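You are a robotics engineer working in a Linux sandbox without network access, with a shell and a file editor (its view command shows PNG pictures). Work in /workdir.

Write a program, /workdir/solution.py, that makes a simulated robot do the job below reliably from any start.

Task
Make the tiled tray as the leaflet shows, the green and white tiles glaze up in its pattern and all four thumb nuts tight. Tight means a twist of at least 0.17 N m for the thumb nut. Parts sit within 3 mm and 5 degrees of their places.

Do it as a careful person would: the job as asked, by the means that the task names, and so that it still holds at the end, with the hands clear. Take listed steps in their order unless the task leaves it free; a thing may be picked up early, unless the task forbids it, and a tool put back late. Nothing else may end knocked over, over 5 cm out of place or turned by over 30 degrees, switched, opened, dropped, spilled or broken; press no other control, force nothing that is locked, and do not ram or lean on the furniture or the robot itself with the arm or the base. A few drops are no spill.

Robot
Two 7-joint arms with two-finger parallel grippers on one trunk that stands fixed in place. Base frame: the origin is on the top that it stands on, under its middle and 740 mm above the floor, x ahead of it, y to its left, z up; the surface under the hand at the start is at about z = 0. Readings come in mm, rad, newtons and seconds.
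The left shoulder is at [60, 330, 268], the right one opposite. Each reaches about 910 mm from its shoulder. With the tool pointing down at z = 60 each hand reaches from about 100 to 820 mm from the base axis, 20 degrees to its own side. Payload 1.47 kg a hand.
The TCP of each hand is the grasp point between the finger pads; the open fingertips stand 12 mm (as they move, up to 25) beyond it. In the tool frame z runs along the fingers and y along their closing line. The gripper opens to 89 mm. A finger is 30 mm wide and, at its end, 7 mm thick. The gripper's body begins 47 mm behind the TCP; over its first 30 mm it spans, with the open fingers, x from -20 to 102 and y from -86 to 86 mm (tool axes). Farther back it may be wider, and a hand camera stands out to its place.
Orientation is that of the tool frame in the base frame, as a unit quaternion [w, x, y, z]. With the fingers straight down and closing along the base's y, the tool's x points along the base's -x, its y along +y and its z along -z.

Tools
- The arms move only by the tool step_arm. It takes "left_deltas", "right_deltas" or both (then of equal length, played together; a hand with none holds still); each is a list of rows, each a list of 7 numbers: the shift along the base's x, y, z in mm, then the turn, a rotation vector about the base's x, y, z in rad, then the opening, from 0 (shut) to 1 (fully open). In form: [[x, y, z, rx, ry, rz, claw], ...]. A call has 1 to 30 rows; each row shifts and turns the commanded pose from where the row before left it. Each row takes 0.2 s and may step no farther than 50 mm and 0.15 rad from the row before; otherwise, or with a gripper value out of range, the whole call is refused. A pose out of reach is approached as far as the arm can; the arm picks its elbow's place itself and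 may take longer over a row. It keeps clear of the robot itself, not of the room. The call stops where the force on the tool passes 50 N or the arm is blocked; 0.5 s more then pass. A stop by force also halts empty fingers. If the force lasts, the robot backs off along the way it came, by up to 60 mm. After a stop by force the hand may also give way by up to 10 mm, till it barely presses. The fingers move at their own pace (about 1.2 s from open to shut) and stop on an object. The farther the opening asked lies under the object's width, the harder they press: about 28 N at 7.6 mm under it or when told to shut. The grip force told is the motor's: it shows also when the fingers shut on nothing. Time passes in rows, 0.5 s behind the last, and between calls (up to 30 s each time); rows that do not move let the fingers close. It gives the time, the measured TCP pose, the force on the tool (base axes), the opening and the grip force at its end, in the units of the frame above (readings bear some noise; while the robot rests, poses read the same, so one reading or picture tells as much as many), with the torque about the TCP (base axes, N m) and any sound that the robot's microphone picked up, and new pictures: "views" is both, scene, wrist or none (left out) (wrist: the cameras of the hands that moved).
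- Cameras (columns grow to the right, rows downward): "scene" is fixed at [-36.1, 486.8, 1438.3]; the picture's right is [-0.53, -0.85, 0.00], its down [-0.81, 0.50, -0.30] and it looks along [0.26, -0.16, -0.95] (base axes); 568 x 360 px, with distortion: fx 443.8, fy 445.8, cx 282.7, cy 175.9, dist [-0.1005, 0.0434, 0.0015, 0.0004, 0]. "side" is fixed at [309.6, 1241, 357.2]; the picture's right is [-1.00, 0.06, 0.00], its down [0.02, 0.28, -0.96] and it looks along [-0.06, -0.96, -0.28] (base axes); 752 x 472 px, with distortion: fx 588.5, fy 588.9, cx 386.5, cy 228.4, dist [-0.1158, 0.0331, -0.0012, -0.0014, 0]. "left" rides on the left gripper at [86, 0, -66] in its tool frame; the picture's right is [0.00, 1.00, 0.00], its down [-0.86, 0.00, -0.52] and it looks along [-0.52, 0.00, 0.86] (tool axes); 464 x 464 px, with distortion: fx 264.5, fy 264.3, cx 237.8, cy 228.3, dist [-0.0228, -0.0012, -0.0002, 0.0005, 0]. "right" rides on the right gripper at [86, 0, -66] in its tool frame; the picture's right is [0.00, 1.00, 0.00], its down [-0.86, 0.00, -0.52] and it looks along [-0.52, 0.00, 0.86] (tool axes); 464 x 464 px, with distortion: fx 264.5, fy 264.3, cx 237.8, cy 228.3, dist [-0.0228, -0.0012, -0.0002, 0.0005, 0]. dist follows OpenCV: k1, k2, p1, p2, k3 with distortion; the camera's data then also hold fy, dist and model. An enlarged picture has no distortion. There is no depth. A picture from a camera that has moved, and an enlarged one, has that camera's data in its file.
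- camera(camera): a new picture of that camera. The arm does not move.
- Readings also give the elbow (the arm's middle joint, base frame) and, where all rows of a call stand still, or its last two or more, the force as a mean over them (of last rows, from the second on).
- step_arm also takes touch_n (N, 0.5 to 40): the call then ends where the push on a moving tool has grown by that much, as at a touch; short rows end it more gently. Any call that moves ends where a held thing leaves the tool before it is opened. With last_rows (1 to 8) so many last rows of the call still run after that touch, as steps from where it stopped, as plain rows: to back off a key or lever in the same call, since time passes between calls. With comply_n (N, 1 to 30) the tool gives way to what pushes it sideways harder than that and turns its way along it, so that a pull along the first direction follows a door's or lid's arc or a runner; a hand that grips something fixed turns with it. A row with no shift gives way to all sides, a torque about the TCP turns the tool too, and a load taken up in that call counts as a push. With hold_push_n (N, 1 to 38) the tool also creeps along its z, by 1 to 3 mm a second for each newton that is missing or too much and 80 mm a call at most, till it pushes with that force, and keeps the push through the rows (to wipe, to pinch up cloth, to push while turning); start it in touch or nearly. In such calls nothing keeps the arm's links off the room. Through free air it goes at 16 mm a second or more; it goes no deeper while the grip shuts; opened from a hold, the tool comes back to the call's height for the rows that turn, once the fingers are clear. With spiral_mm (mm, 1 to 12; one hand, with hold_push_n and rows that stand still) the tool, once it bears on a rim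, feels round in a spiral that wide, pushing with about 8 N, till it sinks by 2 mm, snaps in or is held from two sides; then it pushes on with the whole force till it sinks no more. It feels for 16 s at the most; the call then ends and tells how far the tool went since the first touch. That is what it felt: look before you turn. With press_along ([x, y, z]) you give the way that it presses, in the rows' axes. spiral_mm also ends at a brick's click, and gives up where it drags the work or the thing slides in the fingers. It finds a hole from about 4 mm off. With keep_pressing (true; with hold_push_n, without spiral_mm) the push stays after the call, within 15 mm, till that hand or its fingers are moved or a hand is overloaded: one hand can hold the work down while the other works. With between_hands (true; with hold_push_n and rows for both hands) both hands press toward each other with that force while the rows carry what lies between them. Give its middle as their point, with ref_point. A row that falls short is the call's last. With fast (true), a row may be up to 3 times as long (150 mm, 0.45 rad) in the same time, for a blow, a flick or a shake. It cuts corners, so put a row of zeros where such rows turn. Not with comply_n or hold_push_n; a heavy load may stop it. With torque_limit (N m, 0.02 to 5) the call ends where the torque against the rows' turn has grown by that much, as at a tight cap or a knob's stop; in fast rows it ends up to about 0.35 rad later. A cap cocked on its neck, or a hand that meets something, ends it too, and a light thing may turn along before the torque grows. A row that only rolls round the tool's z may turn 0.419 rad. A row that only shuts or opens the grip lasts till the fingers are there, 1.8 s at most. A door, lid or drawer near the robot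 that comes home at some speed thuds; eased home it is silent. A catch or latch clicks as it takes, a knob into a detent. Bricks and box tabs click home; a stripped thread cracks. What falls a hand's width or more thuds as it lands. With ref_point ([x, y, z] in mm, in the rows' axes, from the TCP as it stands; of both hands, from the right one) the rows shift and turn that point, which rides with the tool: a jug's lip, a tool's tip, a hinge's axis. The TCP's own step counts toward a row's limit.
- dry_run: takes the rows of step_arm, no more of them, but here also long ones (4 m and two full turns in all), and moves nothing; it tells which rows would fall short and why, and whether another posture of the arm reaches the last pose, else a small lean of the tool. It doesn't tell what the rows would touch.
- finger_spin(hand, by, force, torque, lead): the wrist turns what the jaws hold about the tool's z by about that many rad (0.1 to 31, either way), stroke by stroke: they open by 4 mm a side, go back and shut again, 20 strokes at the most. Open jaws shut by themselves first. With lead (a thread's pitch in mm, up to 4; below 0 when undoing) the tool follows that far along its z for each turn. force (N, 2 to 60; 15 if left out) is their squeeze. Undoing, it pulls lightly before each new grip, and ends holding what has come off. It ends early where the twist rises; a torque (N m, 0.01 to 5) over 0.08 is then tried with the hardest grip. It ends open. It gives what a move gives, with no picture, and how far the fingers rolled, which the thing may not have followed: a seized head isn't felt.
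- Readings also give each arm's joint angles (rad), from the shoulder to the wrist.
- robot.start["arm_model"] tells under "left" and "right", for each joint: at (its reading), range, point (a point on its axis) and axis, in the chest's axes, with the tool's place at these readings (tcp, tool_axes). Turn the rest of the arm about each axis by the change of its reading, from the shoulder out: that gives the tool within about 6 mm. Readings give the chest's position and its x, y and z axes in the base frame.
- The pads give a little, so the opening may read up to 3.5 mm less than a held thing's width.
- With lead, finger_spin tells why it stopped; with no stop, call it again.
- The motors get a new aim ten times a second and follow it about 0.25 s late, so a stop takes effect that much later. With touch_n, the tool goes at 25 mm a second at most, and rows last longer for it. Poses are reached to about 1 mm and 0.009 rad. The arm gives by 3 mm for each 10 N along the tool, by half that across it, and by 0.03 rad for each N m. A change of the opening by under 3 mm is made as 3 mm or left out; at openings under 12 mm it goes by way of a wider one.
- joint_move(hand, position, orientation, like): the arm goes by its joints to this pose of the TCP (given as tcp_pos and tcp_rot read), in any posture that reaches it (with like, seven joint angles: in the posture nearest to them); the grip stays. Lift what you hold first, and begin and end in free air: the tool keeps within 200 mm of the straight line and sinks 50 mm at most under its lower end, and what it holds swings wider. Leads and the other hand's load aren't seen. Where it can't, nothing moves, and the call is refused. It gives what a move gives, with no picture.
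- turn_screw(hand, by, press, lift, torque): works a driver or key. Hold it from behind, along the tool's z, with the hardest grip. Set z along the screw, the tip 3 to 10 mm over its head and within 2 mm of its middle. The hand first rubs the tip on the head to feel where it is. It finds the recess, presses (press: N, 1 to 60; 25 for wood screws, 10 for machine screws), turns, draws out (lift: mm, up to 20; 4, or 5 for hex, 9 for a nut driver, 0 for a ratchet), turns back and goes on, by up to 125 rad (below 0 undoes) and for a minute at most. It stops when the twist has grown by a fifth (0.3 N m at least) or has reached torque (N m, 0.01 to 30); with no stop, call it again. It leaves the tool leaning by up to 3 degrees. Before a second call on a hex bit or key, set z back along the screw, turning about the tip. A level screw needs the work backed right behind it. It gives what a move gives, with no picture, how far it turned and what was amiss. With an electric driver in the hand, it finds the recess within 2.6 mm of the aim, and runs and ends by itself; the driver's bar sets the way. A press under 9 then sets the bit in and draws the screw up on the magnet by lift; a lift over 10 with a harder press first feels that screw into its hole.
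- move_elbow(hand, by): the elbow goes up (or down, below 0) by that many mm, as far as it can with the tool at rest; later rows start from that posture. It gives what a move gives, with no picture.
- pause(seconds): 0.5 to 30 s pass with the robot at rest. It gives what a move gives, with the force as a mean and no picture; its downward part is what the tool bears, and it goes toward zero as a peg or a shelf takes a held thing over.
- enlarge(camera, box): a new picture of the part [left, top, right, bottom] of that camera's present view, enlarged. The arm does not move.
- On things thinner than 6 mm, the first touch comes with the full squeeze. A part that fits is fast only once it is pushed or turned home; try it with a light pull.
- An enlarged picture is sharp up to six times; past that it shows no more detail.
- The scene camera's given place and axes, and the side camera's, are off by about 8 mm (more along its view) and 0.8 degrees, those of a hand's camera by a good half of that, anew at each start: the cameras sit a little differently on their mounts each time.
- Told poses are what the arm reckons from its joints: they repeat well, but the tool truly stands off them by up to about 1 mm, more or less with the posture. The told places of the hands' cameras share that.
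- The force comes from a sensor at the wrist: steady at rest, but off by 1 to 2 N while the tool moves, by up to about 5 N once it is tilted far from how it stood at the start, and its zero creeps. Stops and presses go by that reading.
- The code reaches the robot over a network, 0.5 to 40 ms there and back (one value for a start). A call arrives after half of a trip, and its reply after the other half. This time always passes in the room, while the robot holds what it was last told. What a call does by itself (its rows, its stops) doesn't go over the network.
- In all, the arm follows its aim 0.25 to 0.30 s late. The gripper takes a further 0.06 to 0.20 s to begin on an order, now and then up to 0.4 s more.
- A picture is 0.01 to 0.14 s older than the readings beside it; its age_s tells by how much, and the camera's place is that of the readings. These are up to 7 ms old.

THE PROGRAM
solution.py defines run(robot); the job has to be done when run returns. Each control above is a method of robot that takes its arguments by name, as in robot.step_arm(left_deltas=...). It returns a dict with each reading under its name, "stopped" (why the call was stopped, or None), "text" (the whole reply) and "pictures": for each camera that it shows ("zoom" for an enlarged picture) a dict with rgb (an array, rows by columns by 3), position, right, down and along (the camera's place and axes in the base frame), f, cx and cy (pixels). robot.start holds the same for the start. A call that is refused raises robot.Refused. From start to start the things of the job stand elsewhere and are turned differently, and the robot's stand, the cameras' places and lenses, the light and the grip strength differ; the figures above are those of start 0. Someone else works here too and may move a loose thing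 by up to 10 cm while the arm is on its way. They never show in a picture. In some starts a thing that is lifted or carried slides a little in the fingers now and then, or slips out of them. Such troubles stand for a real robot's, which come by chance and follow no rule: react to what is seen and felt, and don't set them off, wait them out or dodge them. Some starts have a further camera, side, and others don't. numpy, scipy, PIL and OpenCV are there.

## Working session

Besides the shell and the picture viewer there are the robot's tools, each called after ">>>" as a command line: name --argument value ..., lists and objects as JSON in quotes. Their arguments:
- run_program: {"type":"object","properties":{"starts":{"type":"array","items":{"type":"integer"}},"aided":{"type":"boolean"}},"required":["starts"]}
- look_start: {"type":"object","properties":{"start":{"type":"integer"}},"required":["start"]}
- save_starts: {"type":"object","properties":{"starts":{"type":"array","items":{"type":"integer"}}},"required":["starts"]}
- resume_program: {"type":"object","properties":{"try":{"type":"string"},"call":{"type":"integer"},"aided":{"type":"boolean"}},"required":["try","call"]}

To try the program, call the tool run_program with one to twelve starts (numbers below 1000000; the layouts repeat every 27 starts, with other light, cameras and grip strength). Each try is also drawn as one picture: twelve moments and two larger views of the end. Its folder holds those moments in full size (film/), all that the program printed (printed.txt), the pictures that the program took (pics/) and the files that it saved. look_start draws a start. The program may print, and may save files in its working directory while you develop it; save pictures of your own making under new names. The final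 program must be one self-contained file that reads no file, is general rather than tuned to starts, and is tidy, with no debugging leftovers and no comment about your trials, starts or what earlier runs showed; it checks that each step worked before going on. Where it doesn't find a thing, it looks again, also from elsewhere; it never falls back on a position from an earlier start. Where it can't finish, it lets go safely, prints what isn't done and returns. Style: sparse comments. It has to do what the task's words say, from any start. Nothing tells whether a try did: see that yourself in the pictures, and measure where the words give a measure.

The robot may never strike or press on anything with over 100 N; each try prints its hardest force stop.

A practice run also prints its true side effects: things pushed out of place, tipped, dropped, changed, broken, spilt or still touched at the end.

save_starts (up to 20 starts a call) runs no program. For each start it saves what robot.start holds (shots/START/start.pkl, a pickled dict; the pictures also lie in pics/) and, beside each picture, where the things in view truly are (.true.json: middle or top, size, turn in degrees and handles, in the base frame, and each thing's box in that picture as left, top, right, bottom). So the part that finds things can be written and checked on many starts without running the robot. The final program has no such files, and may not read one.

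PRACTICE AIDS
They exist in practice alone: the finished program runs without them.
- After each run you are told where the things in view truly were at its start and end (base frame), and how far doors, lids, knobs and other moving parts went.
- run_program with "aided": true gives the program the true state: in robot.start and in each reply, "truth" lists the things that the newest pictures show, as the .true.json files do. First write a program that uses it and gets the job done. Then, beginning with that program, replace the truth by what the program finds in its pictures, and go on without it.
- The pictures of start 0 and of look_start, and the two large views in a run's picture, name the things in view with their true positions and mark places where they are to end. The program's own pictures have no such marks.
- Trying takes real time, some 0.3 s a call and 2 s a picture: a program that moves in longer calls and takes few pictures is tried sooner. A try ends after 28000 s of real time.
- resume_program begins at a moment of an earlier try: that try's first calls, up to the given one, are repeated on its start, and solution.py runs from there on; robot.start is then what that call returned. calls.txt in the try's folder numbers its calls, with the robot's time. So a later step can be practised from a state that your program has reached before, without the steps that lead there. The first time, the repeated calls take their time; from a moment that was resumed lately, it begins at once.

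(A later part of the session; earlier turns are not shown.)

View /workdir/dev/a.png

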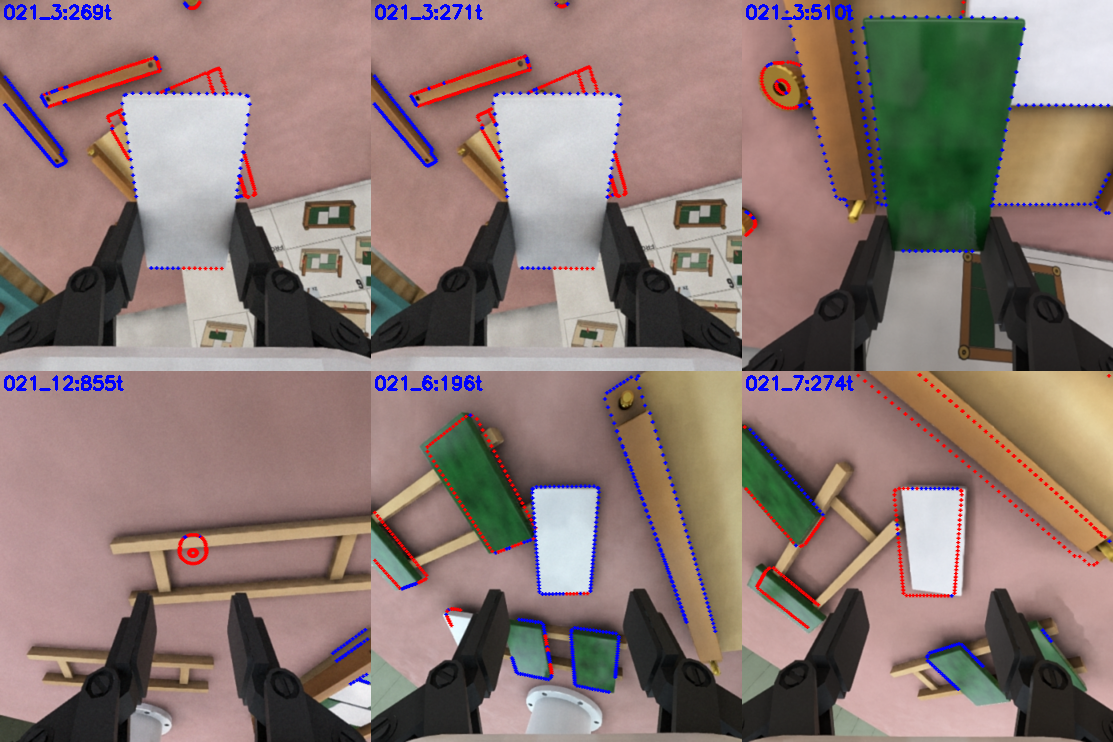

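```bash
cd /workdir && ls && wc -l src/* && cat src/b_arm.py
```

```text
__pycache__
dev
keep
pics
runs
shots
solution.py
src
start0
  555 src/a_vision.py
  189 src/b_arm.py
  202 src/c_bench.py
  245 src/d_rig.py
  550 src/e_job.py
 1741 total


# ---------------------------------------------------------------- one arm

UPPER_ARM, FOREARM, WRIST_OFFSET, HAND_LENGTH, FULL_GAP = 297.7, 351.2, 76, 247, 88.8
DOWN = np.diag([-1.0, 1, -1, 1])


class Mishap(Exception):
    """Something went wrong that another attempt may put right."""


class Blocked(Mishap):
    """A move fell short."""


def tool_pose(x, y, z, yaw):
    """Fingers straight down, with the camera on the side opposite to yaw."""
    return pose(x, y, z, yaw) @ DOWN


def raised(T, height):
    return pose(z=height) @ T


def tilt_of(T):
    return np.arccos(min(abs(T[2, 2]), 1))


@lru_cache(maxsize=None)
def hand_points(gap):
    """Points of the fingers, the camera, the gripper's body and the wrist, in tool axes."""
    fingers = finger_boxes(gap)
    return np.vstack([box_points(fingers[::4], 8), box_points(fingers, 20),
                      box_points([(68, -18, -88, 102, 18, -47), (-38, -55, -130, 38, 55, -85)], 50),
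                      box_points([(-38, -45, -280, 38, 45, -200)], 100)])


def outfit(gap, kind=None, grasp=None):
    """Points of the hand and of what it holds, in tool axes."""
    hand = hand_points(round(gap))
    return np.vstack([hand, Part(kind, grasp).points(25)]) if kind else hand


class Arm:
    def __init__(self, robot, name):
        self.robot, self.name, self.reply = robot, name, robot.start
        model = robot.start['arm_model'][name]
        self.shoulder = np.add(model['point'][0], robot.start['chest position'])
        self.sense = np.sign(model['axis'][0][2])
        self.gap = FULL_GAP
        self.mount = inv(self.T) @ camera_pose(robot.start['pictures'][name])
        self.error, self.calibrated, self.table = np.eye(4), False, None
        self.load, self.grasp = None, None

    def reading(self, key):
        return np.array(self.reply[f'{self.name}_{key}'], float)

    @property
    def T(self):
        T = pose(*self.reading('tcp_pos'))
        T[:3, :3] = Rotation.from_quat(np.roll(self.reading('tcp_rot'), -1)).as_matrix()
        return T

    def outfit(self):
        return outfit(float(self.reading('opening')), self.load and self.load.kind, self.grasp)

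    def polar(self, T):
        """Radius and bearing from the shoulder, height, roll of the wrist, and lean about the tool's x and y."""
        x, y = T[:2, 3] - self.shoulder[:2]
        bearing = np.arctan2(y, x)
        return np.array([np.hypot(x, y), bearing, T[2, 3], wrap(yaw_of(T) - bearing - PI),
                         -np.arcsin(T[2, 1]), np.arctan2(T[2, 0], -T[2, 2])])

    def from_polar(self, radius, bearing, z, roll, lean_x=0.0, lean_y=0.0):
        x, y = self.shoulder[:2] + radius * np.array([np.cos(bearing), np.sin(bearing)])
        return tool_pose(x, y, z, bearing + roll + PI) @ tipped(lean_x, lean_y)

    def present_polar(self):
        polar, joint = self.polar(self.T), -self.sense * self.reading('joint angles')[6]
        polar[3] = joint + wrap(polar[3] - joint)
        return polar

    def joints(self, T):
        """Shoulder, elbow and wrist for that pose of the tool, with the elbow up."""
        flange = T[:3, 3] - HAND_LENGTH * T[:3, 2]
        outward = unit((flange - self.shoulder) * [1, 1, 0])
        wrist = flange - WRIST_OFFSET * unit(outward - outward @ T[:3, 2] * T[:3, 2])
        span = max(norm(wrist - self.shoulder), 1)
        rise = (np.arcsin((wrist[2] - self.shoulder[2]) / span)
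                + np.arccos(np.clip((UPPER_ARM ** 2 + span ** 2 - FOREARM ** 2) / (2 * UPPER_ARM * span), -1, 1)))
        elbow = self.shoulder + UPPER_ARM * (np.cos(rise) * outward + [0, 0, np.sin(rise)])
        return self.shoulder, elbow, wrist

    def skeleton(self, T):
        joints = [*self.joints(T), *apply(T, [[0, 0, -HAND_LENGTH], [0, 0, -40], [60, 0, -70]])]
        return np.vstack([np.linspace(a, b, 5) for a, b in zip(joints, joints[1:])])

    def bulge(self, T):
        """The middle of the shoulder's housing, which stands out to the inner side."""
        return apply(pose(*self.shoulder, self.polar(T)[1]), [0, -np.copysign(70, self.shoulder[1]), 0])

    def follow(self, poses, gaps=None, **options):
        """Runs a row for each pose; False if the touch or twist that was asked for ended the move."""
        gaps = gaps or [self.gap] * len(poses)
        rows = [[*difference(a, b).tolist(), min(float(gap) / FULL_GAP, 1.0)]
                for a, b, gap in zip([self.T, *poses], poses, gaps)]
        for first in range(0, len(rows), 30):
            last = min(first + 30, len(rows)) - 1
            self.reply = self.robot.step_arm(**{f'{self.name}_deltas': rows[first:last + 1]}, **options)
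            stop, self.gap = self.reply['stopped'] or '', gaps[last]
            if 'left the tool' in stop:
                raise Mishap('the part slipped out of the fingers')
            if stop and options:
                return False
            if stop or apart(poses[last], self.T) > 12:
                raise Blocked(f'the {self.name} hand did not get to its aim')
        return True

    def line(self, target, step=25.0, turn=0.14, **options):
        six = difference(self.T, target)
        count = int(max(norm(six[:3]) / step, norm(six[3:]) / turn)) + 1
        return self.follow([advanced(self.T, six * (i + 1) / count) for i in range(count)], **options)

    def shift(self, x=0.0, y=0.0, z=0.0):
        self.line(pose(x, y, z) @ self.T, 10)

    def hover(self, target, height):
        """Comes down to that height over the target in stages, each of which corrects the last one's error."""
        for above in (7, 3, 0):
            self.line(raised(target, height + above), 10)

    def touch(self, target, beyond, step, force=2.5):
        """Sinks to the target's height and beyond till it touches; gives how far it stayed short."""
        short = self.T[2, 3] - target[2, 3]
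        for _ in range(3):
            self.line(raised(self.T, -short - beyond), step, touch_n=force)
            before, short = short, self.T[2, 3] - target[2, 3]
            if short < 2 or short > before - 0.7:
                break
        return short

    def circle(self, radius):
        """Rubs the load round on what it bears on, pressing lightly."""
        centre = self.T
        radii = radius * np.r_[0, 0.5, np.ones(17), 0.5, 0]
        self.follow([pose(r * np.cos(i * PI / 8), r * np.sin(i * PI / 8), -1.3) @ centre for i, r in enumerate(radii)]
                    + [centre])

    def roll_to(self, target):
        angle = wrap(yaw_of(self.T) - yaw_of(target))
        self.follow([self.T @ pose(yaw=a) for a in np.linspace(0, angle, int(abs(angle) / 0.415) + 2)[1:]] + [target])

    def grip(self, gap):
        if gap != self.gap:
            self.follow([self.T], [gap])
        return self.reading('opening')

    def holds(self):
        return self.load is not None and self.reading('opening') > self.gap + 2 and self.reading('grasp_force') > 4

    def winding(self):
        """How far the posture has drifted from that with the elbow up."""
        return norm(self.reading('joint angles')[[2, 4]] * [1, 1.7])

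    def unwind(self):
        """Brings the elbow back over the line from the shoulder to the hand."""
        like, (_, bearing, _, roll, _, _) = self.reading('joint angles'), self.polar(self.T)
        like[::2] = self.sense * bearing, 0, 0, -self.sense * roll
        self.reply = self.robot.joint_move(hand=self.name, position=self.reading('tcp_pos').tolist(),
                                           orientation=self.reading('tcp_rot').tolist(), like=like.tolist())

    def spin(self, angle, torque):
        """Turns a nut on by one stroke; True once it takes that torque."""
        self.reply = self.robot.finger_spin(hand=self.name, by=angle, lead=1.0, torque=torque)
        self.gap = float(self.reading('opening'))
        return 'torque asked for' in (self.reply['stopped'] or '')

    def view_of(self, picture):
        view = View(picture, self.error, self.table)
        self.table, view.tool = view.table, view.told @ inv(self.mount)
        view.hide_fingers(self.reading('opening'), 1.5 if self.calibrated else 8)
        if self.load:
            self.load.T, view.loads = view.tool @ self.grasp, [self.load]
        return view

    def look(self):
        time.sleep(0.3)  # the arm lags its aim, and a picture is a little old
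        return self.view_of(self.robot.camera(camera=self.name)['pictures'][self.name])
```

```bash
cd /workdir && cat src/d_rig.py
```

```text
# ---------------------------------------------------------------- moving about and looking

HIGH, SURVEY, CLOSE = 330, 300, 170
MAST_RADIUS, BASE_RADIUS = 42, 65
HOPELESS = 7


def ramp(value, fine, risky):
    """0 on the safe side of fine, 1 at risky, and steeply more beyond."""
    return max((value - fine) / (risky - fine), 0) ** 2


class Rig:
    """Both arms with their cameras: picks safe poses and ways, and keeps the bench up to date."""

    def __init__(self, robot):
        self.robot, self.bench = robot, Bench()
        self.arms = [Arm(robot, 'left'), Arm(robot, 'right')]
        self.aim, self.failed_aims, self.failed_picks = None, [], []

    def other(self, arm):
        return self.arms[arm is self.arms[0]]

    def risk(self, arm, T, body, obstacles=()):
        """How risky it is to have the body's points at that tool pose; trouble begins at about 1."""
        points, skeleton = apply(T, body), arm.skeleton(T)
        elbow, wrist, flange = skeleton[[4, 9, 14]]
        span, radius, roll = norm(wrist - arm.shoulder), norm((flange - arm.shoulder)[:2]), abs(arm.polar(T)[3])
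        posts = np.array([[0, 0], self.other(arm).shoulder[:2], arm.shoulder[:2]])
        to_posts = cdist(points[:, :2], posts) - [MAST_RADIUS, BASE_RADIUS, BASE_RADIUS]
        to_posts[:, 1] -= np.interp(points[:, 2], [130, 220], [0, 60])
        hazard = self.bench.hazard(points).max()
        to_mast, to_other = cdist(skeleton[:15, :2], posts[:2]).min(0)
        risk = (ramp(span, 620, 636) + 0.1 * ramp(span, 450, 620) + ramp(radius, 240, 205)
                + ramp(roll, 2.4, 2.95) + 0.01 * roll ** 2
                + ramp(to_posts.min(), 32, 10) + ramp(to_mast, 135, 90) + ramp(to_other, 210, 160)
                + 1.5 * np.log1p(ramp(hazard, -28, 3) + 3 * ramp(hazard, -10, 5))
                + 0.5 * ramp(self.bench.hazard(elbow[None])[0], -20, 100) + ramp(wrist[2], 135, 85))
        if obstacles:
            hand = points[:len(hand_points(0))] + [0, 0, 3]
            risk += ramp(clearance(hand, obstacles), 5, 1.5) + ramp(hand[:, 2].min(), 3, -1)
        for failed_arm, aim in self.failed_aims:
            if failed_arm is arm:
                risk += 0.5 * np.exp(-norm(difference(aim, T) / [40, 40, 200, 0.5, 0.5, 0.5]) ** 2)
        return risk

    def effort(self, arm, T):
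        return 0.0003 * norm(T[:3, 3] - arm.T[:3, 3]) + 0.03 * abs(arm.polar(T)[3] - arm.present_polar()[3])

    def lifted(self, arm, T):
        """The pose, raised so that the fingers and their load, which may droop, pass over all parts."""
        skyline, points = max([STUD_TOP] + [p.top for p in self.bench.parts]), arm.outfit()
        lowest = (apply(T, points)[:, 2] - 0.05 * norm(points, axis=1)).min()
        return raised(T, max(skyline + 19 - lowest, 0))

    def route(self, arm, target):
        """Poses on a way round the shoulder to the target, by a detour if that is safer."""
        start, end, body = arm.present_polar(), arm.polar(target), arm.outfit()

        def through(*corners, step=60, turn=0.3):
            poses = []
            for a, b in zip(corners, corners[1:]):
                d = b - a
                length, angle = norm([d[0], max(a[0], b[0]) * d[1], d[2]]), abs(d[1] + d[3]) + norm(d[4:])
                poses += [arm.from_polar(*p) for p in np.linspace(a, b, int(max(length / step, angle / turn)) + 2)[1:]]
            return poses

        def rating(*corners):
            risks = [self.risk(arm, T, body) for T in through(*corners)]
            return max(max(risks) - unavoidable, 0) + 0.03 * sum(risks) + 0.004 * len(risks), corners

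        unavoidable = max(self.risk(arm, T, body) for T in (arm.T, target))
        ways = [rating(start, end)]
        if ways[0][0] > 0.3 + 0.1 * unavoidable:
            middle = (start + end) / 2
            for radius, bearings, z, roll in itertools.product(
                    (250, 320, 390, 460, 530, 610), ([start[1]], [middle[1]], [end[1]], [start[1], end[1]]),
                    (middle[2], max(start[2], end[2], 200)), (start[3], middle[3], end[3])):
                ways.append(rating(start, *[np.r_[radius, bearing, z, roll, middle[4:]] for bearing in bearings], end))
        return through(*cheapest(ways)[1], step=32 if arm.load else 46, turn=0.14)

    def rise(self, arm):
        target = self.lifted(arm, arm.T)
        if target[2, 3] > arm.T[2, 3] + 2:
            arm.line(target, 16)

    def make_way(self, arm, poses):
        """Takes the other arm away if it is near those poses of this one."""
        other = self.other(arm)
        busy = np.vstack([np.r_[arm.skeleton(T), apply(T, arm.outfit()[::9] * 0.6)] for T in poses[::-3]])

        def crowding(T):
            return (ramp(cdist(other.skeleton(T)[3:], busy).min(), 270, 190)
                    + 0.5 * ramp(cdist([other.bulge(T)], busy).min(), 190, 130))

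        if crowding(other.T) > 0.15:
            outward, roll = np.sign(other.shoulder[1]), np.clip(other.present_polar()[3], -1.3, 1.3)
            z, *lean = other.polar(other.T)[[2, 4, 5]] if other.load else [HIGH]
            parks = [other.from_polar(radius, outward * bearing, z, roll, *lean)
                     for radius in (250, 340) for bearing in np.arange(-0.6, 1.9, 0.3)]
            _, park = cheapest((2 * crowding(T) + self.risk(other, T, other.outfit()) - 0.03 * outward * other.polar(T)[1], T)
                               for T in parks)
            if crowding(park) < crowding(other.T) - 0.1:
                self.travel(other, park, first=False)

    def tidy_posture(self, arm, allowed):
        high = raised(arm.T, max(CLOSE - arm.T[2, 3], 0))
        if arm.winding() > allowed and not arm.load and self.risk(arm, high, arm.outfit()) < 0.6:
            arm.line(high)
            arm.unwind()

    def travel(self, arm, target, gap=None, first=True):
        """Goes to the target, or over it if it is low; the arm that comes first has the right of way."""
        self.rise(arm)
        self.tidy_posture(arm, 1.2)
        start, poses = arm.T, self.route(arm, self.lifted(arm, target))
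        if first:
            self.make_way(arm, poses)
        self.aim = arm, target
        try:
            arm.follow(poses, [arm.gap if gap is None else gap] * len(poses))
        except Blocked:
            reached = np.argmin([apart(T, arm.T) for T in poses])
            arm.line(poses[reached - 4] if reached >= 4 else start)
            raise
        if target[2, 3] >= CLOSE:
            self.tidy_posture(arm, 0.5)

    def viewpoint(self, point, height, arms, roll):
        """Cost, arm and pose for a picture of that point: from that height if it is safe, with about that roll."""
        options = [(2 * HOPELESS, arms[0], arms[0].T)]
        for (dislike, z), arm, slant, yaw in itertools.product(((0, height), (2.5, SURVEY)), arms,
                                                               (0.45, 0.65, 0.85), np.arange(16) * PI / 8):
            if dislike < cheapest(options)[0]:
                T = tool_pose(*point[:2], z, yaw + yaw_of(arm.T)) @ pose(x=slant * (z + 66) - 86)
                unwanted = self.effort(arm, T) if roll is None else 0.3 * (arm.polar(T)[3] - roll) ** 2
                options.append((self.risk(arm, T, outfit(FULL_GAP)) + dislike + unwanted + ramp(slant, 0.45, 0.8), arm, T))
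        return cheapest(options)

    def look_at(self, point, height, arms=None, roll=None):
        _, arm, T = self.viewpoint(point, height, arms or [arm for arm in self.arms if not arm.load], roll)
        self.travel(arm, T, None if arm.load else FULL_GAP)
        return arm.look()

    def study(self, view, wanted=None):
        sure = self.bench.refresh(view, wanted)
        self.bench.chart(view)
        return sure

    def glance(self):
        self.bench.chart(View(self.robot.camera(camera='scene')['pictures']['scene']), 20)

    def find_board(self):
        bench = self.bench
        bench.board = bench.board or Part('board', pose())
        for roll in (None, 0, 1.5, -1.5, None, 0):
            point, _ = bench.lead(['board'])
            view = self.look_at(point, SURVEY, roll=roll)
            if bench.find_tray(view, point):
                return
            bench.chart(view)
            self.glance()
        raise Mishap('the board was not found')

    def relocate_tray(self):
        for roll in (None, 1.5, -1.5):
            near = self.bench.board.centre
            if self.bench.find_tray(self.look_at(near, SURVEY, roll=roll), near):
                return
        self.glance()
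        self.find_board()

    def calibrate(self, arm):
        board = Part('board', self.bench.board.T)
        side = np.copysign(1, arm.present_polar()[3])
        views = [self.look_at(board.centre, height, [arm], side * roll)
                 for height, roll in ((SURVEY, 1.9), (SURVEY, 0), (SURVEY, -1.9), (CLOSE, -1.2))]
        error, support = fit_mount(views, board)
        if support < 0.55:
            raise Mishap(f'the {arm.name} camera could not be calibrated')
        arm.error, arm.calibrated = error, True
        self.bench.move_tray(board.T)
        for view in views:
            self.study(view)

    def examine(self, guess):
        """Looks from three sides at what may be a fallen part, and enters it as it truly lies; False if it is none."""
        bench, height, rolls = self.bench, guess.centre[2] + 95 + guess.size[0] / 4, (-1.8, 0, 1.8)
        arm = min(self.arms, key=lambda arm: 0.3 * (arm is not self.aim[0])
                  + sum(self.viewpoint(guess.centre, height, [arm], roll)[0] for roll in rolls))
        views = [self.look_at(guess.centre, height, [arm], roll) for roll in rolls]
        bench.loose = [p for p in bench.loose if p is not guess]
        _, guess = bench.rummage(views, guess.kind, guess.centre, int(guess.size[0] / 2 + 50))
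        agreement, part = recognise(views, guess, bench.parts)
        if agreement < 0.68 or any(p.distance(part.centre) < 0 for p in bench.known(part.kind)):
            return False
        stand_in(part)
        if part.toppled is None:
            bench.settle(part)
        bench.loose.append(part)
        part.trust, part.clutter = EXAMINED, bench.clutter_round(views, part)
        return True

    def missing(self, kinds):
        return [kind for kind in kinds if len(self.bench.known(kind)) < KIT[kind]]

    def search(self, kinds, looks):
        """Looks around till all parts of those kinds are known."""
        bench, decoys = self.bench, []
        for look in range(looks):
            if not self.missing(kinds):
                return
            at_loss = bench.last_loss is not None and look % 3 == 0
            point, searched = (bench.last_loss, look // 3) if at_loss else bench.lead(self.missing(kinds))
            view = self.look_at(point, (SURVEY, CLOSE)[searched % 2], roll=(None, 1.7, -1.7, 0, None)[searched % 5])
            self.study(view)
            for kind in self.missing(kinds) if searched or bench.last_loss is not None else ():
                score, guess = bench.rummage([view], kind, point, 210, decoys)
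                if score > 0.35 and not self.examine(guess):
                    decoys.append(guess)

    def take_stock(self, kinds=KIT, looks=7):
        """Finds the missing parts of those kinds, and makes sure how each new one lies."""
        for _ in range(2):
            self.search(kinds, looks)
            if all([self.examine(part) for part in list(self.bench.loose) if part.trust == GLIMPSED]):
                return

    def survey(self):
        if not all(arm.calibrated for arm in self.arms):
            self.glance()
            for arm in self.arms:
                arm.line(raised(arm.T, HIGH - arm.T[2, 3]))
                self.bench.chart(arm.look())
            self.find_board()
        for arm in sorted(self.arms, key=lambda arm: arm is not self.aim[0]):
            if not arm.calibrated:
                self.glance()
                self.calibrate(arm)
        self.glance()
        self.search(KIT, 10)
        for part in self.bench.loose:
            part.trust = max(part.trust, SURVEYED)
```

```bash
cd /workdir && cat src/e_job.py
```

```text
# ---------------------------------------------------------------- the job

THREAD, STROKE, TIGHT = 5.6, 2.05, 0.25
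MOST_HEEL = 0.96  # beyond it the gripper's knuckle meets the table before the fingertips do


class Step:
    """A part's place on the board, where along it the fingers hold it, and how far off its place it is laid down."""

    def __init__(self, half_turn, kind, place, hold=0, offset=(0, 0)):
        self.kind, self.hold = kind, hold
        self.place = pose(yaw=half_turn * PI) @ pose(*place)
        self.laid = self.place @ pose(*offset)


STEPS = [Step(half_turn, *row) for row in [
    ('long rail', (0, -86.6, BOARD_TOP, 0), -38, (0, 0.6)),
    ('white tile', (-25.6, -25.2, BOARD_TOP, -PI / 2), 20),
    ('green tile', (-50.7, 50.9, BOARD_TOP, PI), 44, (43, 0)),
    ('green tile', (-76.0, -25.3, BOARD_TOP, PI / 2), 0, (0, 13)),
    ('short rail', (111.6, 0, BOARD_TOP, PI / 2), -14, (0, 0.6)),
    ('thumb nut', (111, 86, RAIL_TOP, 0)),
    ('thumb nut', (111, -86, RAIL_TOP, 0)),
] for half_turn in (0, 1)]


def turns(kind):
    """The turns that leave a part of that kind looking the same."""
    return np.arange(12) * PI / 6 if kind == 'thumb nut' else (0, PI)


def grip_for(kind, shift=0.0, lean=0.0, heel=0.0):
    """The tool's pose in the part's frame; it leans about its y and heels about the part's length."""
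    tips = max(FINGERTIPS[kind], 2 + 15 * abs(np.sin(lean)), 18 * abs(np.sin(heel)))
    return tool_pose(shift, 0, tips, 0) @ tipped(heel, lean) @ pose(z=-tip_reach(size_of(kind)[1]))


def all_grips(kind):
    """Every grip that can carry the part, with how much less it is liked than the plain one."""
    end = max(size_of(kind)[0] / 2 - 6, 10)
    ways = itertools.product({0, -0.35 * end, 0.35 * end, -0.7 * end, 0.7 * end}, (0, -0.25, 0.25, -0.45, 0.45))
    return sorted([(0.006 * abs(shift) + 1.2 * abs(lean), grip_for(kind, shift, lean)) for shift, lean in ways],
                  key=lambda way: way[0])


def fouling(T, gap, clutter):
    return ramp(box_distance(finger_boxes(gap), apply(inv(T), clutter)).min(initial=9), 2.5, 0)


def righting(part, turn, grip):
    """What a grip on a toppled part leaves to be desired, and the grip to put it down with so that it rolls back."""
    x, y, z = part.toppled @ (part.T @ pose(yaw=turn))[:3, :3]
    shift, lean = apply(grip, [0, 0, tip_reach(part.size[1])])[0], np.arcsin(grip[2, 0])
    if part.material != BRASS:
        heel = 0 if part.is_tile else np.clip(-np.arctan2(y, z), -MOST_HEEL, MOST_HEEL)
        return 3 * abs(lean * heel), grip_for(part.kind, shift, lean, heel)
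    wanted = wrap(-np.arctan2(x, z) - 1) + 1
    final = np.clip(lean + wanted, -0.45, 1.05)
    dislike = 2 * abs(y) + 2 * max(min(abs(wanted), 1.3) - abs(final - lean), 0) + ramp(abs(lean), 0.25, 0.4)
    return dislike, grip_for(part.kind, shift, final)


class Assembly(Rig):
    def __init__(self, robot):
        super().__init__(robot)
        self.tight = set()

    def misplacement(self, step, part):
        """How far the part is off its place in mm; a degree of turn counts as 0.7 mm."""
        off = inv(self.bench.board.T @ step.place) @ part.T
        return max(norm(off[:2, 3]), np.degrees(abs(wrap(yaw_of(off), PI))) * 0.7)

    # ------------------------------------------------------------ choosing grips

    def placings(self, step):
        """The ways to put the part in: risk, arm, grip, and the part's turn on its place."""
        body = outfit(size_of(step.kind)[1] + 8)
        for arm, turn in itertools.product(self.arms, turns(step.kind)):
            grip = grip_for(step.kind, step.hold * (np.cos(turn) if 'tile' in step.kind else 1))
            T = self.bench.board.T @ step.laid @ pose(yaw=turn) @ grip
            rolls = np.linspace(0, STROKE, 4) if step.kind == 'thumb nut' else [0]
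            yield max(self.risk(arm, T @ pose(yaw=roll), body) for roll in rolls), arm, grip, turn

    def picking(self, arm, part, grip):
        """The risk of taking the part with that grip, and the best way to do it."""
        others, options = [p for p in self.bench.parts if p is not part], [(HOPELESS, None)]
        for (dislike, play), turn in itertools.product(((0, 9), (0.15, 4)), turns(part.kind)):
            dislike += 2.5 * sum(norm(spot - part.centre) < 10 for spot in self.failed_picks)
            if part.toppled is not None:
                dislike += righting(part, turn, grip)[0]
            if dislike < cheapest(options)[0]:
                T, gap = part.T @ pose(yaw=turn) @ grip, part.size[1] + 2 * play
                risk = max(self.risk(arm, T, outfit(gap), others), self.risk(arm, T @ pose(z=-70), outfit(gap)))
                risk += fouling(T, gap, part.clutter)
                options.append((risk + dislike + 0.3 * self.effort(arm, T), (arm, part, grip, turn, gap)))
        return cheapest(options)

    def any_picking(self, part):
        options = [(HOPELESS, None)]
        for (dislike, grip), arm in itertools.product(all_grips(part.kind), self.arms):
            if dislike < cheapest(options)[0]:
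                risk, way = self.picking(arm, part, grip)
                options.append((risk + dislike, way))
        return cheapest(options)

    def free_spot(self, arm, takers, keep_off):
        """The tool's pose that lays its load on bare table where one of the takers can pick it up."""
        bench, kind, size = self.bench, arm.load.kind, arm.load.size
        room, body = bench.room(keep_off), arm.outfit()
        spine = np.outer(np.linspace(-0.5, 0.5, 7), [size[0] - size[1], 0, 0])
        spots = []
        for cell in bench.cells[::3, ::3][room[::3, ::3] > size[1] / 2 + 22]:
            reach = [norm((cell - a.shoulder)[:2]) for a in (arm, takers[0][0])]
            rough = 0.0006 * norm(cell - arm.T[:3, 3]) + ramp(max(reach), 560, 720) + ramp(min(reach), 290, 200)
            for yaw in np.arange(12) * PI / 6 if rough < 2 else []:
                T = pose(*cell[:2], 0, yaw_of(arm.T) + yaw)
                margin = bench.read(room, apply(T, spine)).min() - size[1] / 2
                if margin > 22:
                    spots.append((rough + 0.4 * ramp(margin, 45, 22) + 0.02 * abs(wrap(yaw)), T))
        options = [(HOPELESS, None)]
        for rough, T in sorted(spots, key=lambda spot: spot[0])[:1500]:
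            if rough + 0.15 < cheapest(options)[0]:
                points = apply(T @ inv(arm.grasp), body)
                risk = rough + self.risk(arm, T @ inv(arm.grasp), body, bench.parts)
                risk += ramp(bench.read(room, points[points[:, 2] < 25]).min(), 15, 5)
                if risk < cheapest(options)[0]:
                    taking = min(self.picking(taker, Part(kind, T), grip)[0] for taker, grip in takers)
                    options.append((risk + taking, T @ inv(arm.grasp)))
        return cheapest(options)[1]

    # ------------------------------------------------------------ handling

    def pick(self, arm, part, grip, turn, gap):
        bench, upright = self.bench, part.toppled is None
        part.T = part.T @ pose(yaw=turn)
        self.travel(arm, part.T @ grip @ pose(z=-70), gap)
        if part not in self.study(arm.look(), part):
            bench.forget(part)
            raise Mishap(f'the {part.kind} is no longer where it was')
        if upright:
            bench.settle(part)
        target = part.T @ grip
        arm.line(raised(target, 34))
        arm.line(raised(target, 22))
        self.failed_picks.append(part.centre)
        if arm.touch(target, 0, 4, 4) > 2.5:
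            part.trust = GLIMPSED
            raise Mishap(f'the fingers found no room beside the {part.kind}')
        if abs(arm.grip(part.size[1] - 10) - part.size[1] + 0.5) > (3 if upright else 7):
            bench.forget(part)
            raise Mishap(f'the fingers missed the {part.kind}')
        self.failed_picks.pop()
        bench.loose.remove(part)
        arm.load, arm.grasp = part, inv(grip if upright else righting(part, 0, grip)[1])
        self.rise(arm)
        if not arm.holds():
            raise Mishap(f'the {part.kind} slipped out of the fingers')

    def gauge_load(self, arm):
        """Measures how the load sits in the fingers; gives the picture."""
        view, part = arm.look(), arm.load
        if not arm.holds():
            raise Mishap(f'the {part.kind} slipped out of the fingers')
        freedom = [3, 1, 2, 0.002, 0.05, 0.002] if part.material == BRASS else [8, 1, 3, 0.005, 0.1, 0.01]
        trials = [(0.45, part.T)]
        for reach in (3, 6, 12):
            if cheapest(trials)[0] > 0.12:
                part.T = trials[0][1]
                doubt = 1 - fit([view], [part], self.bench.parts, freedom, reach).support
                trials.append((doubt + 0.01 * norm(difference(trials[0][1], part.T)), part.T))
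        part.T = cheapest(trials)[1]
        arm.grasp = inv(view.tool) @ part.T
        return view

    def release(self, arm, play):
        T = arm.T @ arm.grasp
        part, arm.load = Part(arm.load.kind, pose(*T[:3, 3], yaw_of(T))), None
        arm.follow([arm.T] * 3, [part.size[1] + 2 * play] * 3)
        return part

    def set_aside(self, arm, takers=None, keep_off=()):
        upright = arm.load.toppled is None
        if upright:
            self.gauge_load(arm)
        target = self.free_spot(arm, takers or [(arm, grip_for(arm.load.kind))], keep_off)
        if target is None:
            raise Mishap(f'there is no room to put the {arm.load.kind} down')
        self.travel(arm, target)
        arm.line(raised(target, 16), 12)
        arm.touch(target, 6, 1.5)
        part = self.release(arm, 8 if upright or arm.load.is_tile else 2)
        part.trust = SURVEYED if upright else GLIMPSED
        self.bench.settle(part)
        self.bench.loose.append(part)
        arm.line(arm.T @ pose(z=-20), 5)
        self.rise(arm)

    def move_aside(self, part, takers=None, keep_off=()):
        _, way = self.any_picking(part)
        if not way:
            part.trust = GLIMPSED
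            if part.material == BRASS or tilt_of(part.T) > 0.12 or not self.loosen(part):
                self.shove(part)
            raise Mishap(f'neither hand can take the {part.kind}')
        self.pick(*way)
        self.set_aside(way[0], takers, keep_off)

    def clear_away(self, hinders, keep_off=()):
        """Moves the loose parts that hinder aside, the uppermost first."""
        for _ in STEPS:
            if parts := [part for part in self.bench.loose if hinders(part)]:
                self.move_aside(max(parts, key=lambda part: part.centre[2]), keep_off=keep_off)

    def loosen(self, part):
        """Slides a level part away from what keeps the fingers off it; False if that would not help."""
        start, others = part.T, [p for p in self.bench.parts if p is not part]
        room, options = min(clearance(part.points(10), others), 0), [(HOPELESS, start)]
        for direction in RING[::6]:
            for length in (12, 24, 36):
                part.T = start @ pose(*length * direction)
                if clearance(part.points(10), others) < room - 2 or part.distance(part.clutter - [0, 0, 5]).min(initial=9) < -2:
                    break
                options.append((self.any_picking(part)[0] + 0.01 * length, part.T))
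        part.T, goal = start, cheapest(options)[1]
        if goal is not start:
            self.drag(part, goal)
            part.T = goal
        return goal is not start

    def shove(self, part):
        """Pushes a part along with the shut fingers, off what it leans on and toward free table."""
        others, room = [p for p in self.bench.parts if p is not part], self.bench.room(())
        options = [(HOPELESS, None, None, None)]
        for arm, turn, quarter in itertools.product(self.arms, turns(part.kind), range(4)):
            behind, ahead = apply(part.T @ pose(yaw=turn), [[-part.size[0] / 2 - 22, 0, 0], [part.size[0] / 2 + 40, 0, 0]])
            T = tool_pose(*behind[:2], max(behind[2], 0) + 2 + tip_reach(0), yaw_of(part.T) + turn + quarter * PI / 2)
            motion = pose(*50 * unit((ahead - behind)[:2]))
            risk = max(self.risk(arm, at, outfit(0), others) + fouling(at, 0, part.clutter) for at in (T, motion @ T))
            options.append((risk + self.effort(arm, T) + ramp(self.bench.read(room, ahead[None])[0], 40, 0), arm, T, motion))
        _, arm, T, motion = cheapest(options)
        if arm:
            self.travel(arm, T, 0)
            arm.touch(T, 0, 4)
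            arm.shift(z=0.7)
            arm.line(motion @ arm.T, 4, touch_n=6)
            self.rise(arm)
            part.T = pose(*0.8 * motion[:2, 3]) @ part.T

    def drag(self, part, goal):
        """Slides a part to the goal by pressing the spread fingertips on it."""
        gap, press, spread, quarters = (FULL_GAP, 10, 40, range(4)) if part.kind == 'board' else (56, 1.7, 0, (1, 3))
        motion, options = goal @ inv(part.T), []
        for arm, u, v, quarter in itertools.product(self.arms, {-spread, 0, spread}, {-spread, 0, spread}, quarters):
            T = part.T @ tool_pose(u, v, part.size[2] + tip_reach(gap), quarter * PI / 2)
            rails = [p for p in self.bench.tray if p.material == WOOD]
            risk = max(self.risk(arm, T, outfit(gap), rails), self.risk(arm, motion @ T, outfit(gap)))
            options.append((risk + self.effort(arm, T) + 0.003 * np.hypot(u, v), arm, T))
        _, arm, T = cheapest(options)
        self.travel(arm, T, gap)
        self.make_way(arm, [motion @ T])
        arm.line(raised(T, 6), 16)
        if abs(arm.touch(T, 4, 0.7)) > 3:
            raise Mishap(f'the {part.kind} is not at the height that was expected')
        arm.shift(z=-press)
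        arm.line(motion @ arm.T, 3, 0.02)
        self.rise(arm)

    # ------------------------------------------------------------ the steps

    def position_tray(self):
        """Slides the board to where the hands can work on it, if it lies awkwardly."""
        bench = self.bench
        start, outline = bench.board.T, bench.board.points(20)
        steps = [step for step in STEPS if step not in bench.placed]

        def sweep(shift):
            return [Part('board', pose(*shift * share) @ start) for share in (0.25, 0.5, 0.75, 1)]

        def in_the_way(shift, parts, margin=8):
            return [p for p in parts if clearance(p.points(20), sweep(shift)) < margin]

        def awkwardness(shift):
            bench.move_tray(pose(*shift) @ start)
            risks = [cheapest(self.placings(step))[0] for step in steps]
            bench.move_tray(start)
            return max(risks) + 0.2 * sum(risks)

        options = [(awkwardness(np.zeros(2)), None)]
        for shift in sorted(np.mgrid[-180:181:30, -180:181:30].reshape(2, -1).T, key=norm)[1:]:
            trouble = 0.7 + 0.005 * norm(shift)
            if trouble < cheapest(options)[0] and not in_the_way(shift, [p for p in bench.loose if p.is_tile], 25):
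                trouble += 0.4 * len(in_the_way(shift, bench.loose)) + ramp(bench.hazard(outline + [*shift, 0]).max(), -40, -10)
                if trouble + 0.2 < cheapest(options)[0]:
                    options.append((trouble + awkwardness(shift), shift))
        shift = cheapest(options)[1]
        if shift is not None:
            self.clear_away(lambda part: in_the_way(shift, [part]), sweep(shift))
            self.drag(bench.board, pose(*shift) @ start)
            bench.move_tray(pose(*shift) @ start)
            self.inspect()

    def adopt(self, step):
        """Counts a part that has fallen into the step's place as placed; so too a tile that can only be slid there."""
        bench = self.bench
        for part in bench.lying(step.kind):
            if bench.board.distance(part.centre) < 25 and part.toppled is None:
                off = inv(bench.board.T @ step.place) @ part.T
                if part.is_tile:
                    fits = norm(off[:2, 3]) < 55 and abs(wrap(yaw_of(off), PI)) < 0.3 or self.any_picking(part)[0] > 3
                else:
                    fits = norm(off[:2, 3]) < 2
                if fits and tilt_of(off) < 0.06 and off[2, 3] < 3 + THREAD * (part.material == BRASS):
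                    bench.loose.remove(part)
                    bench.placed[step] = part
                    return True
        return False

    def clear_site(self, step):
        bench = self.bench
        site = Part(step.kind, bench.board.T @ step.laid)
        needed = np.vstack([site.points(8), apply(site.T @ grip_for(step.kind, step.hold), outfit(site.size[1] + 10))])
        self.clear_away(lambda part: clearance(needed, [part]) < 5 or bench.is_heaped(part))

    def fetch(self, step):
        """Picks up a part for the step, first passing it on if no one grip can both take and place it."""
        for _ in range(7):
            self.take_stock([step.kind], 1 if self.bench.lying(step.kind) else 10)
            parts, placings = self.bench.lying(step.kind), sorted(self.placings(step), key=lambda way: way[0])
            if not parts:
                raise Mishap(f'no {step.kind} was found')
            if placings[0][0] > HOPELESS:
                raise Mishap(f"neither hand reaches the {step.kind}'s place")
            options, upright = [(2 * HOPELESS, None, 0)], [p for p in parts if p.toppled is None]
            for arm in self.arms:
                for (risk, _, grip, turn), part in itertools.product([w for w in placings if w[1] is arm][:2], upright):
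                    pick_risk, way = self.picking(arm, part, grip)
                    options.append((risk + pick_risk, way, turn))
            risk, way, turn = cheapest(options)
            relay = placings[0][0] + 0.9
            if risk > relay:
                relay_risk, relay_part = cheapest((self.any_picking(p)[0], p) for p in parts)
                if risk > relay + relay_risk or not way:
                    self.move_aside(relay_part, [placings[0][1:3]])
                    continue
            self.pick(*way)
            return way[0], turn
        raise Mishap(f'the {step.kind} could not be taken in a way that suits its place')

    def line_up(self, arm, site):
        """Looks at load and tray together; gives the tool's pose that puts the load on the site."""
        beside = pose(*-30 * unit(site[:2, 3])) @ site @ pose(x=-16 * (arm.load.material == WOOD))
        self.travel(arm, self.bench.board.T @ beside @ inv(arm.grasp))
        if not self.bench.track(self.gauge_load(arm)):
            self.relocate_tray()
            self.travel(arm, self.bench.board.T @ beside @ inv(arm.grasp))
            if not self.bench.track(self.gauge_load(arm), 3, 0.5):
                raise Mishap('the tray is not where it was last seen')
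        target = self.bench.board.T @ site @ inv(arm.grasp)
        fingers = apply(raised(target, 3), outfit(arm.load.size[1] + 4))
        if tilt_of(target) > 0.2 or clearance(fingers, self.bench.tray) < 0:
            raise Mishap(f'the {arm.load.kind} has slid too far in the fingers')
        return target

    def seat(self, arm, step, target):
        """Lowers a rail or tile, feeling for the way in; True if it went all the way down."""
        for radius in (0, 0.8) if arm.load.is_tile else (0, 0.8, 1.4, 2.0, 1.4):
            if radius:
                arm.circle(radius)
            if arm.touch(target, 3, 1.2) < 3.5:
                self.gauge_load(arm)
                if arm.load.top < step.place[2, 3] + arm.load.size[2] + 4:
                    if not arm.load.is_tile:
                        arm.shift(*1.6 * unit(arm.load.centre - self.bench.board.centre)[:2])
                    return True
        return False

    def start_thread(self, arm, target):
        """Sets the nut on the stud and gives it a first turn; True if it then withstands a light pull."""
        weight = arm.reading('contact_force')[2]
        if arm.touch(target, -2, 0.5, 2) > STUD_TOP - RAIL_TOP + 3:
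            return False
        arm.shift(z=-0.7)
        nut = arm.T @ arm.grasp
        arm.follow([nut @ pose(z=-a / (2 * PI), yaw=-a) @ inv(arm.grasp) for a in np.linspace(0, STROKE, 15)[1:]])
        for pull, back in ((2.2, 1.5), (1.8, 3.3)):
            arm.shift(z=pull)
            if weight - arm.reading('contact_force')[2] > 1.3:
                arm.shift(z=-back)
                return True
        return False

    def put_in(self, step):
        bench = self.bench
        arm, turn = self.fetch(step)
        site = step.laid @ pose(yaw=turn)
        for offset in ((0, 0), (0, 0), (0, 1), (0.9, -0.5), (-0.9, -0.5)):
            target = self.line_up(arm, site @ pose(*offset))
            arm.line(self.lifted(arm, target), 10)
            arm.hover(target, STUD_TOP + 4 - step.place[2, 3])
            if self.start_thread(arm, target) if step.kind == 'thumb nut' else self.seat(arm, step, target):
                part = bench.placed[step] = self.release(arm, 3 if 'tile' in step.kind else 4)
                part.T[2, 3] = BOARD_TOP
                if not part.is_tile:
                    part.T = raised(bench.board.T @ step.place, THREAD * (part.material == BRASS))
                return arm, bench.board.T @ site
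        raise Mishap(f'the {step.kind} does not go into its place')

    def tighten(self, step, arm=None, site=None):
        """Runs the nut down with quick strokes, and tightens it with ones that feel the torque."""
        nut, grip = self.bench.placed[step], grip_for(step.kind)
        shut, free = 16, 29
        if arm:
            start = site @ grip
            arm.roll_to(raised(start, 3))
        else:
            _, arm, _, turn = cheapest(self.placings(step))
            start = self.bench.board.T @ step.place @ pose(yaw=turn) @ grip
            self.travel(arm, start, free + 6)
            arm.line(raised(start, 5), 5)
        arm.line(start)
        arm.grip(shut)
        arc = [pose(z=a / (2 * PI), yaw=a) for a in np.linspace(0, STROKE, 6)]
        stroke, gaps = arc[1:] + arc[::-1] + arc[:1], [shut] * 5 + [free] * 6 + [shut]
        for _ in range(int((nut.T[2, 3] - RAIL_TOP - 1.3) * PI / STROKE)):
            if abs(arm.reading('opening') - 2 * NUT_RADIUS) > 3:
                raise Mishap('the fingers lost the thumb nut')
            nut.T = raised(nut.T, -STROKE / PI)
            if not arm.follow([arm.T @ T for T in stroke * 2], gaps * 2, torque_limit=0.12):
                break
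        for _ in range(24):
            if abs(wrap(yaw_of(arm.T) - yaw_of(start))) > 0.1:
                arm.grip(max(free, arm.gap))
                arm.roll_to(start)
            if arm.spin(STROKE, TIGHT):
                nut.T = self.bench.board.T @ step.place
                self.tight.add(step)
                return
        raise Mishap('the thumb nut does not get tight')

    def inspect(self):
        """Measures where the tiles lie in the tray, and checks that nothing is missing from it."""
        bench, views = self.bench, []
        doubtful = list(bench.placed.values())
        for roll in (None, 1.6, -1.6):
            views.append(self.look_at(bench.board.centre, CLOSE, roll=roll))
            if not bench.track(views[-1]):
                self.relocate_tray()
                continue
            doubtful = [part for part in doubtful if not bench.confirm(views[-1], part)]
            self.study(views[-1])
            if not doubtful:
                return
        for part in doubtful:
            buried = clearance(part.points(10) + [0, 0, 9], bench.loose) < 5
            if not buried and (part.is_tile or max(colour_match(view, part, bench.parts)[0] for view in views) < 0.5):
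                bench.forget(part)
                raise Mishap(f'a {part.kind} is not in its place')

    def slide_home(self, step):
        tile, home = self.bench.placed[step], self.bench.board.T @ step.place
        goal = home @ pose(yaw=PI * (home[:2, 0] @ tile.T[:2, 0] < 0))
        self.drag(tile, goal @ inv(pose(*tile.T[:2, 3], BOARD_TOP, yaw_of(tile.T))) @ tile.T)
        tile.T = goal

    def true_up(self):
        for allowed in (1.4, 1.6, 1.8, 2.0, 2.2, 2.4):
            self.inspect()
            errors = [(-self.misplacement(step, tile), step)
                      for step, tile in self.bench.placed.items() if 'tile' in step.kind]
            error, step = cheapest(errors + [(0, None)])
            if -error < allowed:
                return
            self.slide_home(step)
        raise Mishap(f'a {step.kind} does not slide to its place')

    def build(self, steps):
        for step in steps:
            hand = ()
            if step not in self.bench.placed:
                self.tight.discard(step)
                if not self.adopt(step):
                    self.clear_site(step)
                    if not any('tile' in done.kind for done in self.bench.placed):
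                        self.position_tray()
                        self.clear_site(step)
                    hand = self.put_in(step)
                if 'tile' in step.kind and self.misplacement(step, self.bench.placed[step]) > 5:
                    self.slide_home(step)
            if step.kind == 'thumb nut' and step not in self.tight:
                self.tighten(step, *hand)
        self.true_up()

    # ------------------------------------------------------------ mishaps

    def free_hands(self):
        for arm in self.arms:
            if arm.load and not arm.holds():
                arm.load.T = arm.T @ arm.grasp
                self.bench.forget(arm.load)
                arm.load = None
            if not arm.load and arm.reading('grasp_force') > 4:
                arm.grip(min(arm.reading('opening') + 8, FULL_GAP))
            self.rise(arm)
        for arm in self.arms:
            if arm.load:
                self.set_aside(arm)

    def insist(self, action, *arguments, attempts=12):
        self.failed_aims, self.failed_picks = [], []
        for attempt in range(attempts):
            try:
                if attempt:
                    self.free_hands()
                    if all(arm.calibrated for arm in self.arms):
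                        if not self.bench.track(self.look_at(self.bench.board.centre, CLOSE)):
                            self.relocate_tray()
                        self.take_stock()
                        self.inspect()
                return action(*arguments)
            except (Mishap, self.robot.Refused):
                if attempt == attempts - 1:
                    raise
                self.failed_aims += [self.aim] if self.aim else []

    def withdraw(self):
        try:
            self.free_hands()
        finally:
            for arm in self.arms:
                if arm.load:
                    arm.line(raised(arm.T, -arm.T[2, 3]), 3, touch_n=3)
                    self.release(arm, 6)
                arm.line(raised(arm.T, max(CLOSE - arm.T[2, 3], 0)))


def run(robot):
    job = Assembly(robot)
    try:
        job.insist(job.survey, attempts=4)
        for count in range(1, len(STEPS) + 1):
            job.insist(job.build, STEPS[:count])
    except (Mishap, robot.Refused) as trouble:
        left = [step.kind for step in STEPS if step not in (job.tight if step.kind == 'thumb nut' else job.bench.placed)]
        print(f'The tray is not finished: {trouble}. Still to be fitted: {", ".join(left) or "nothing"}.')
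    try:
        job.withdraw()
    except (Mishap, robot.Refused) as trouble:
        print(f'The hands may not be clear: {trouble}.')
```

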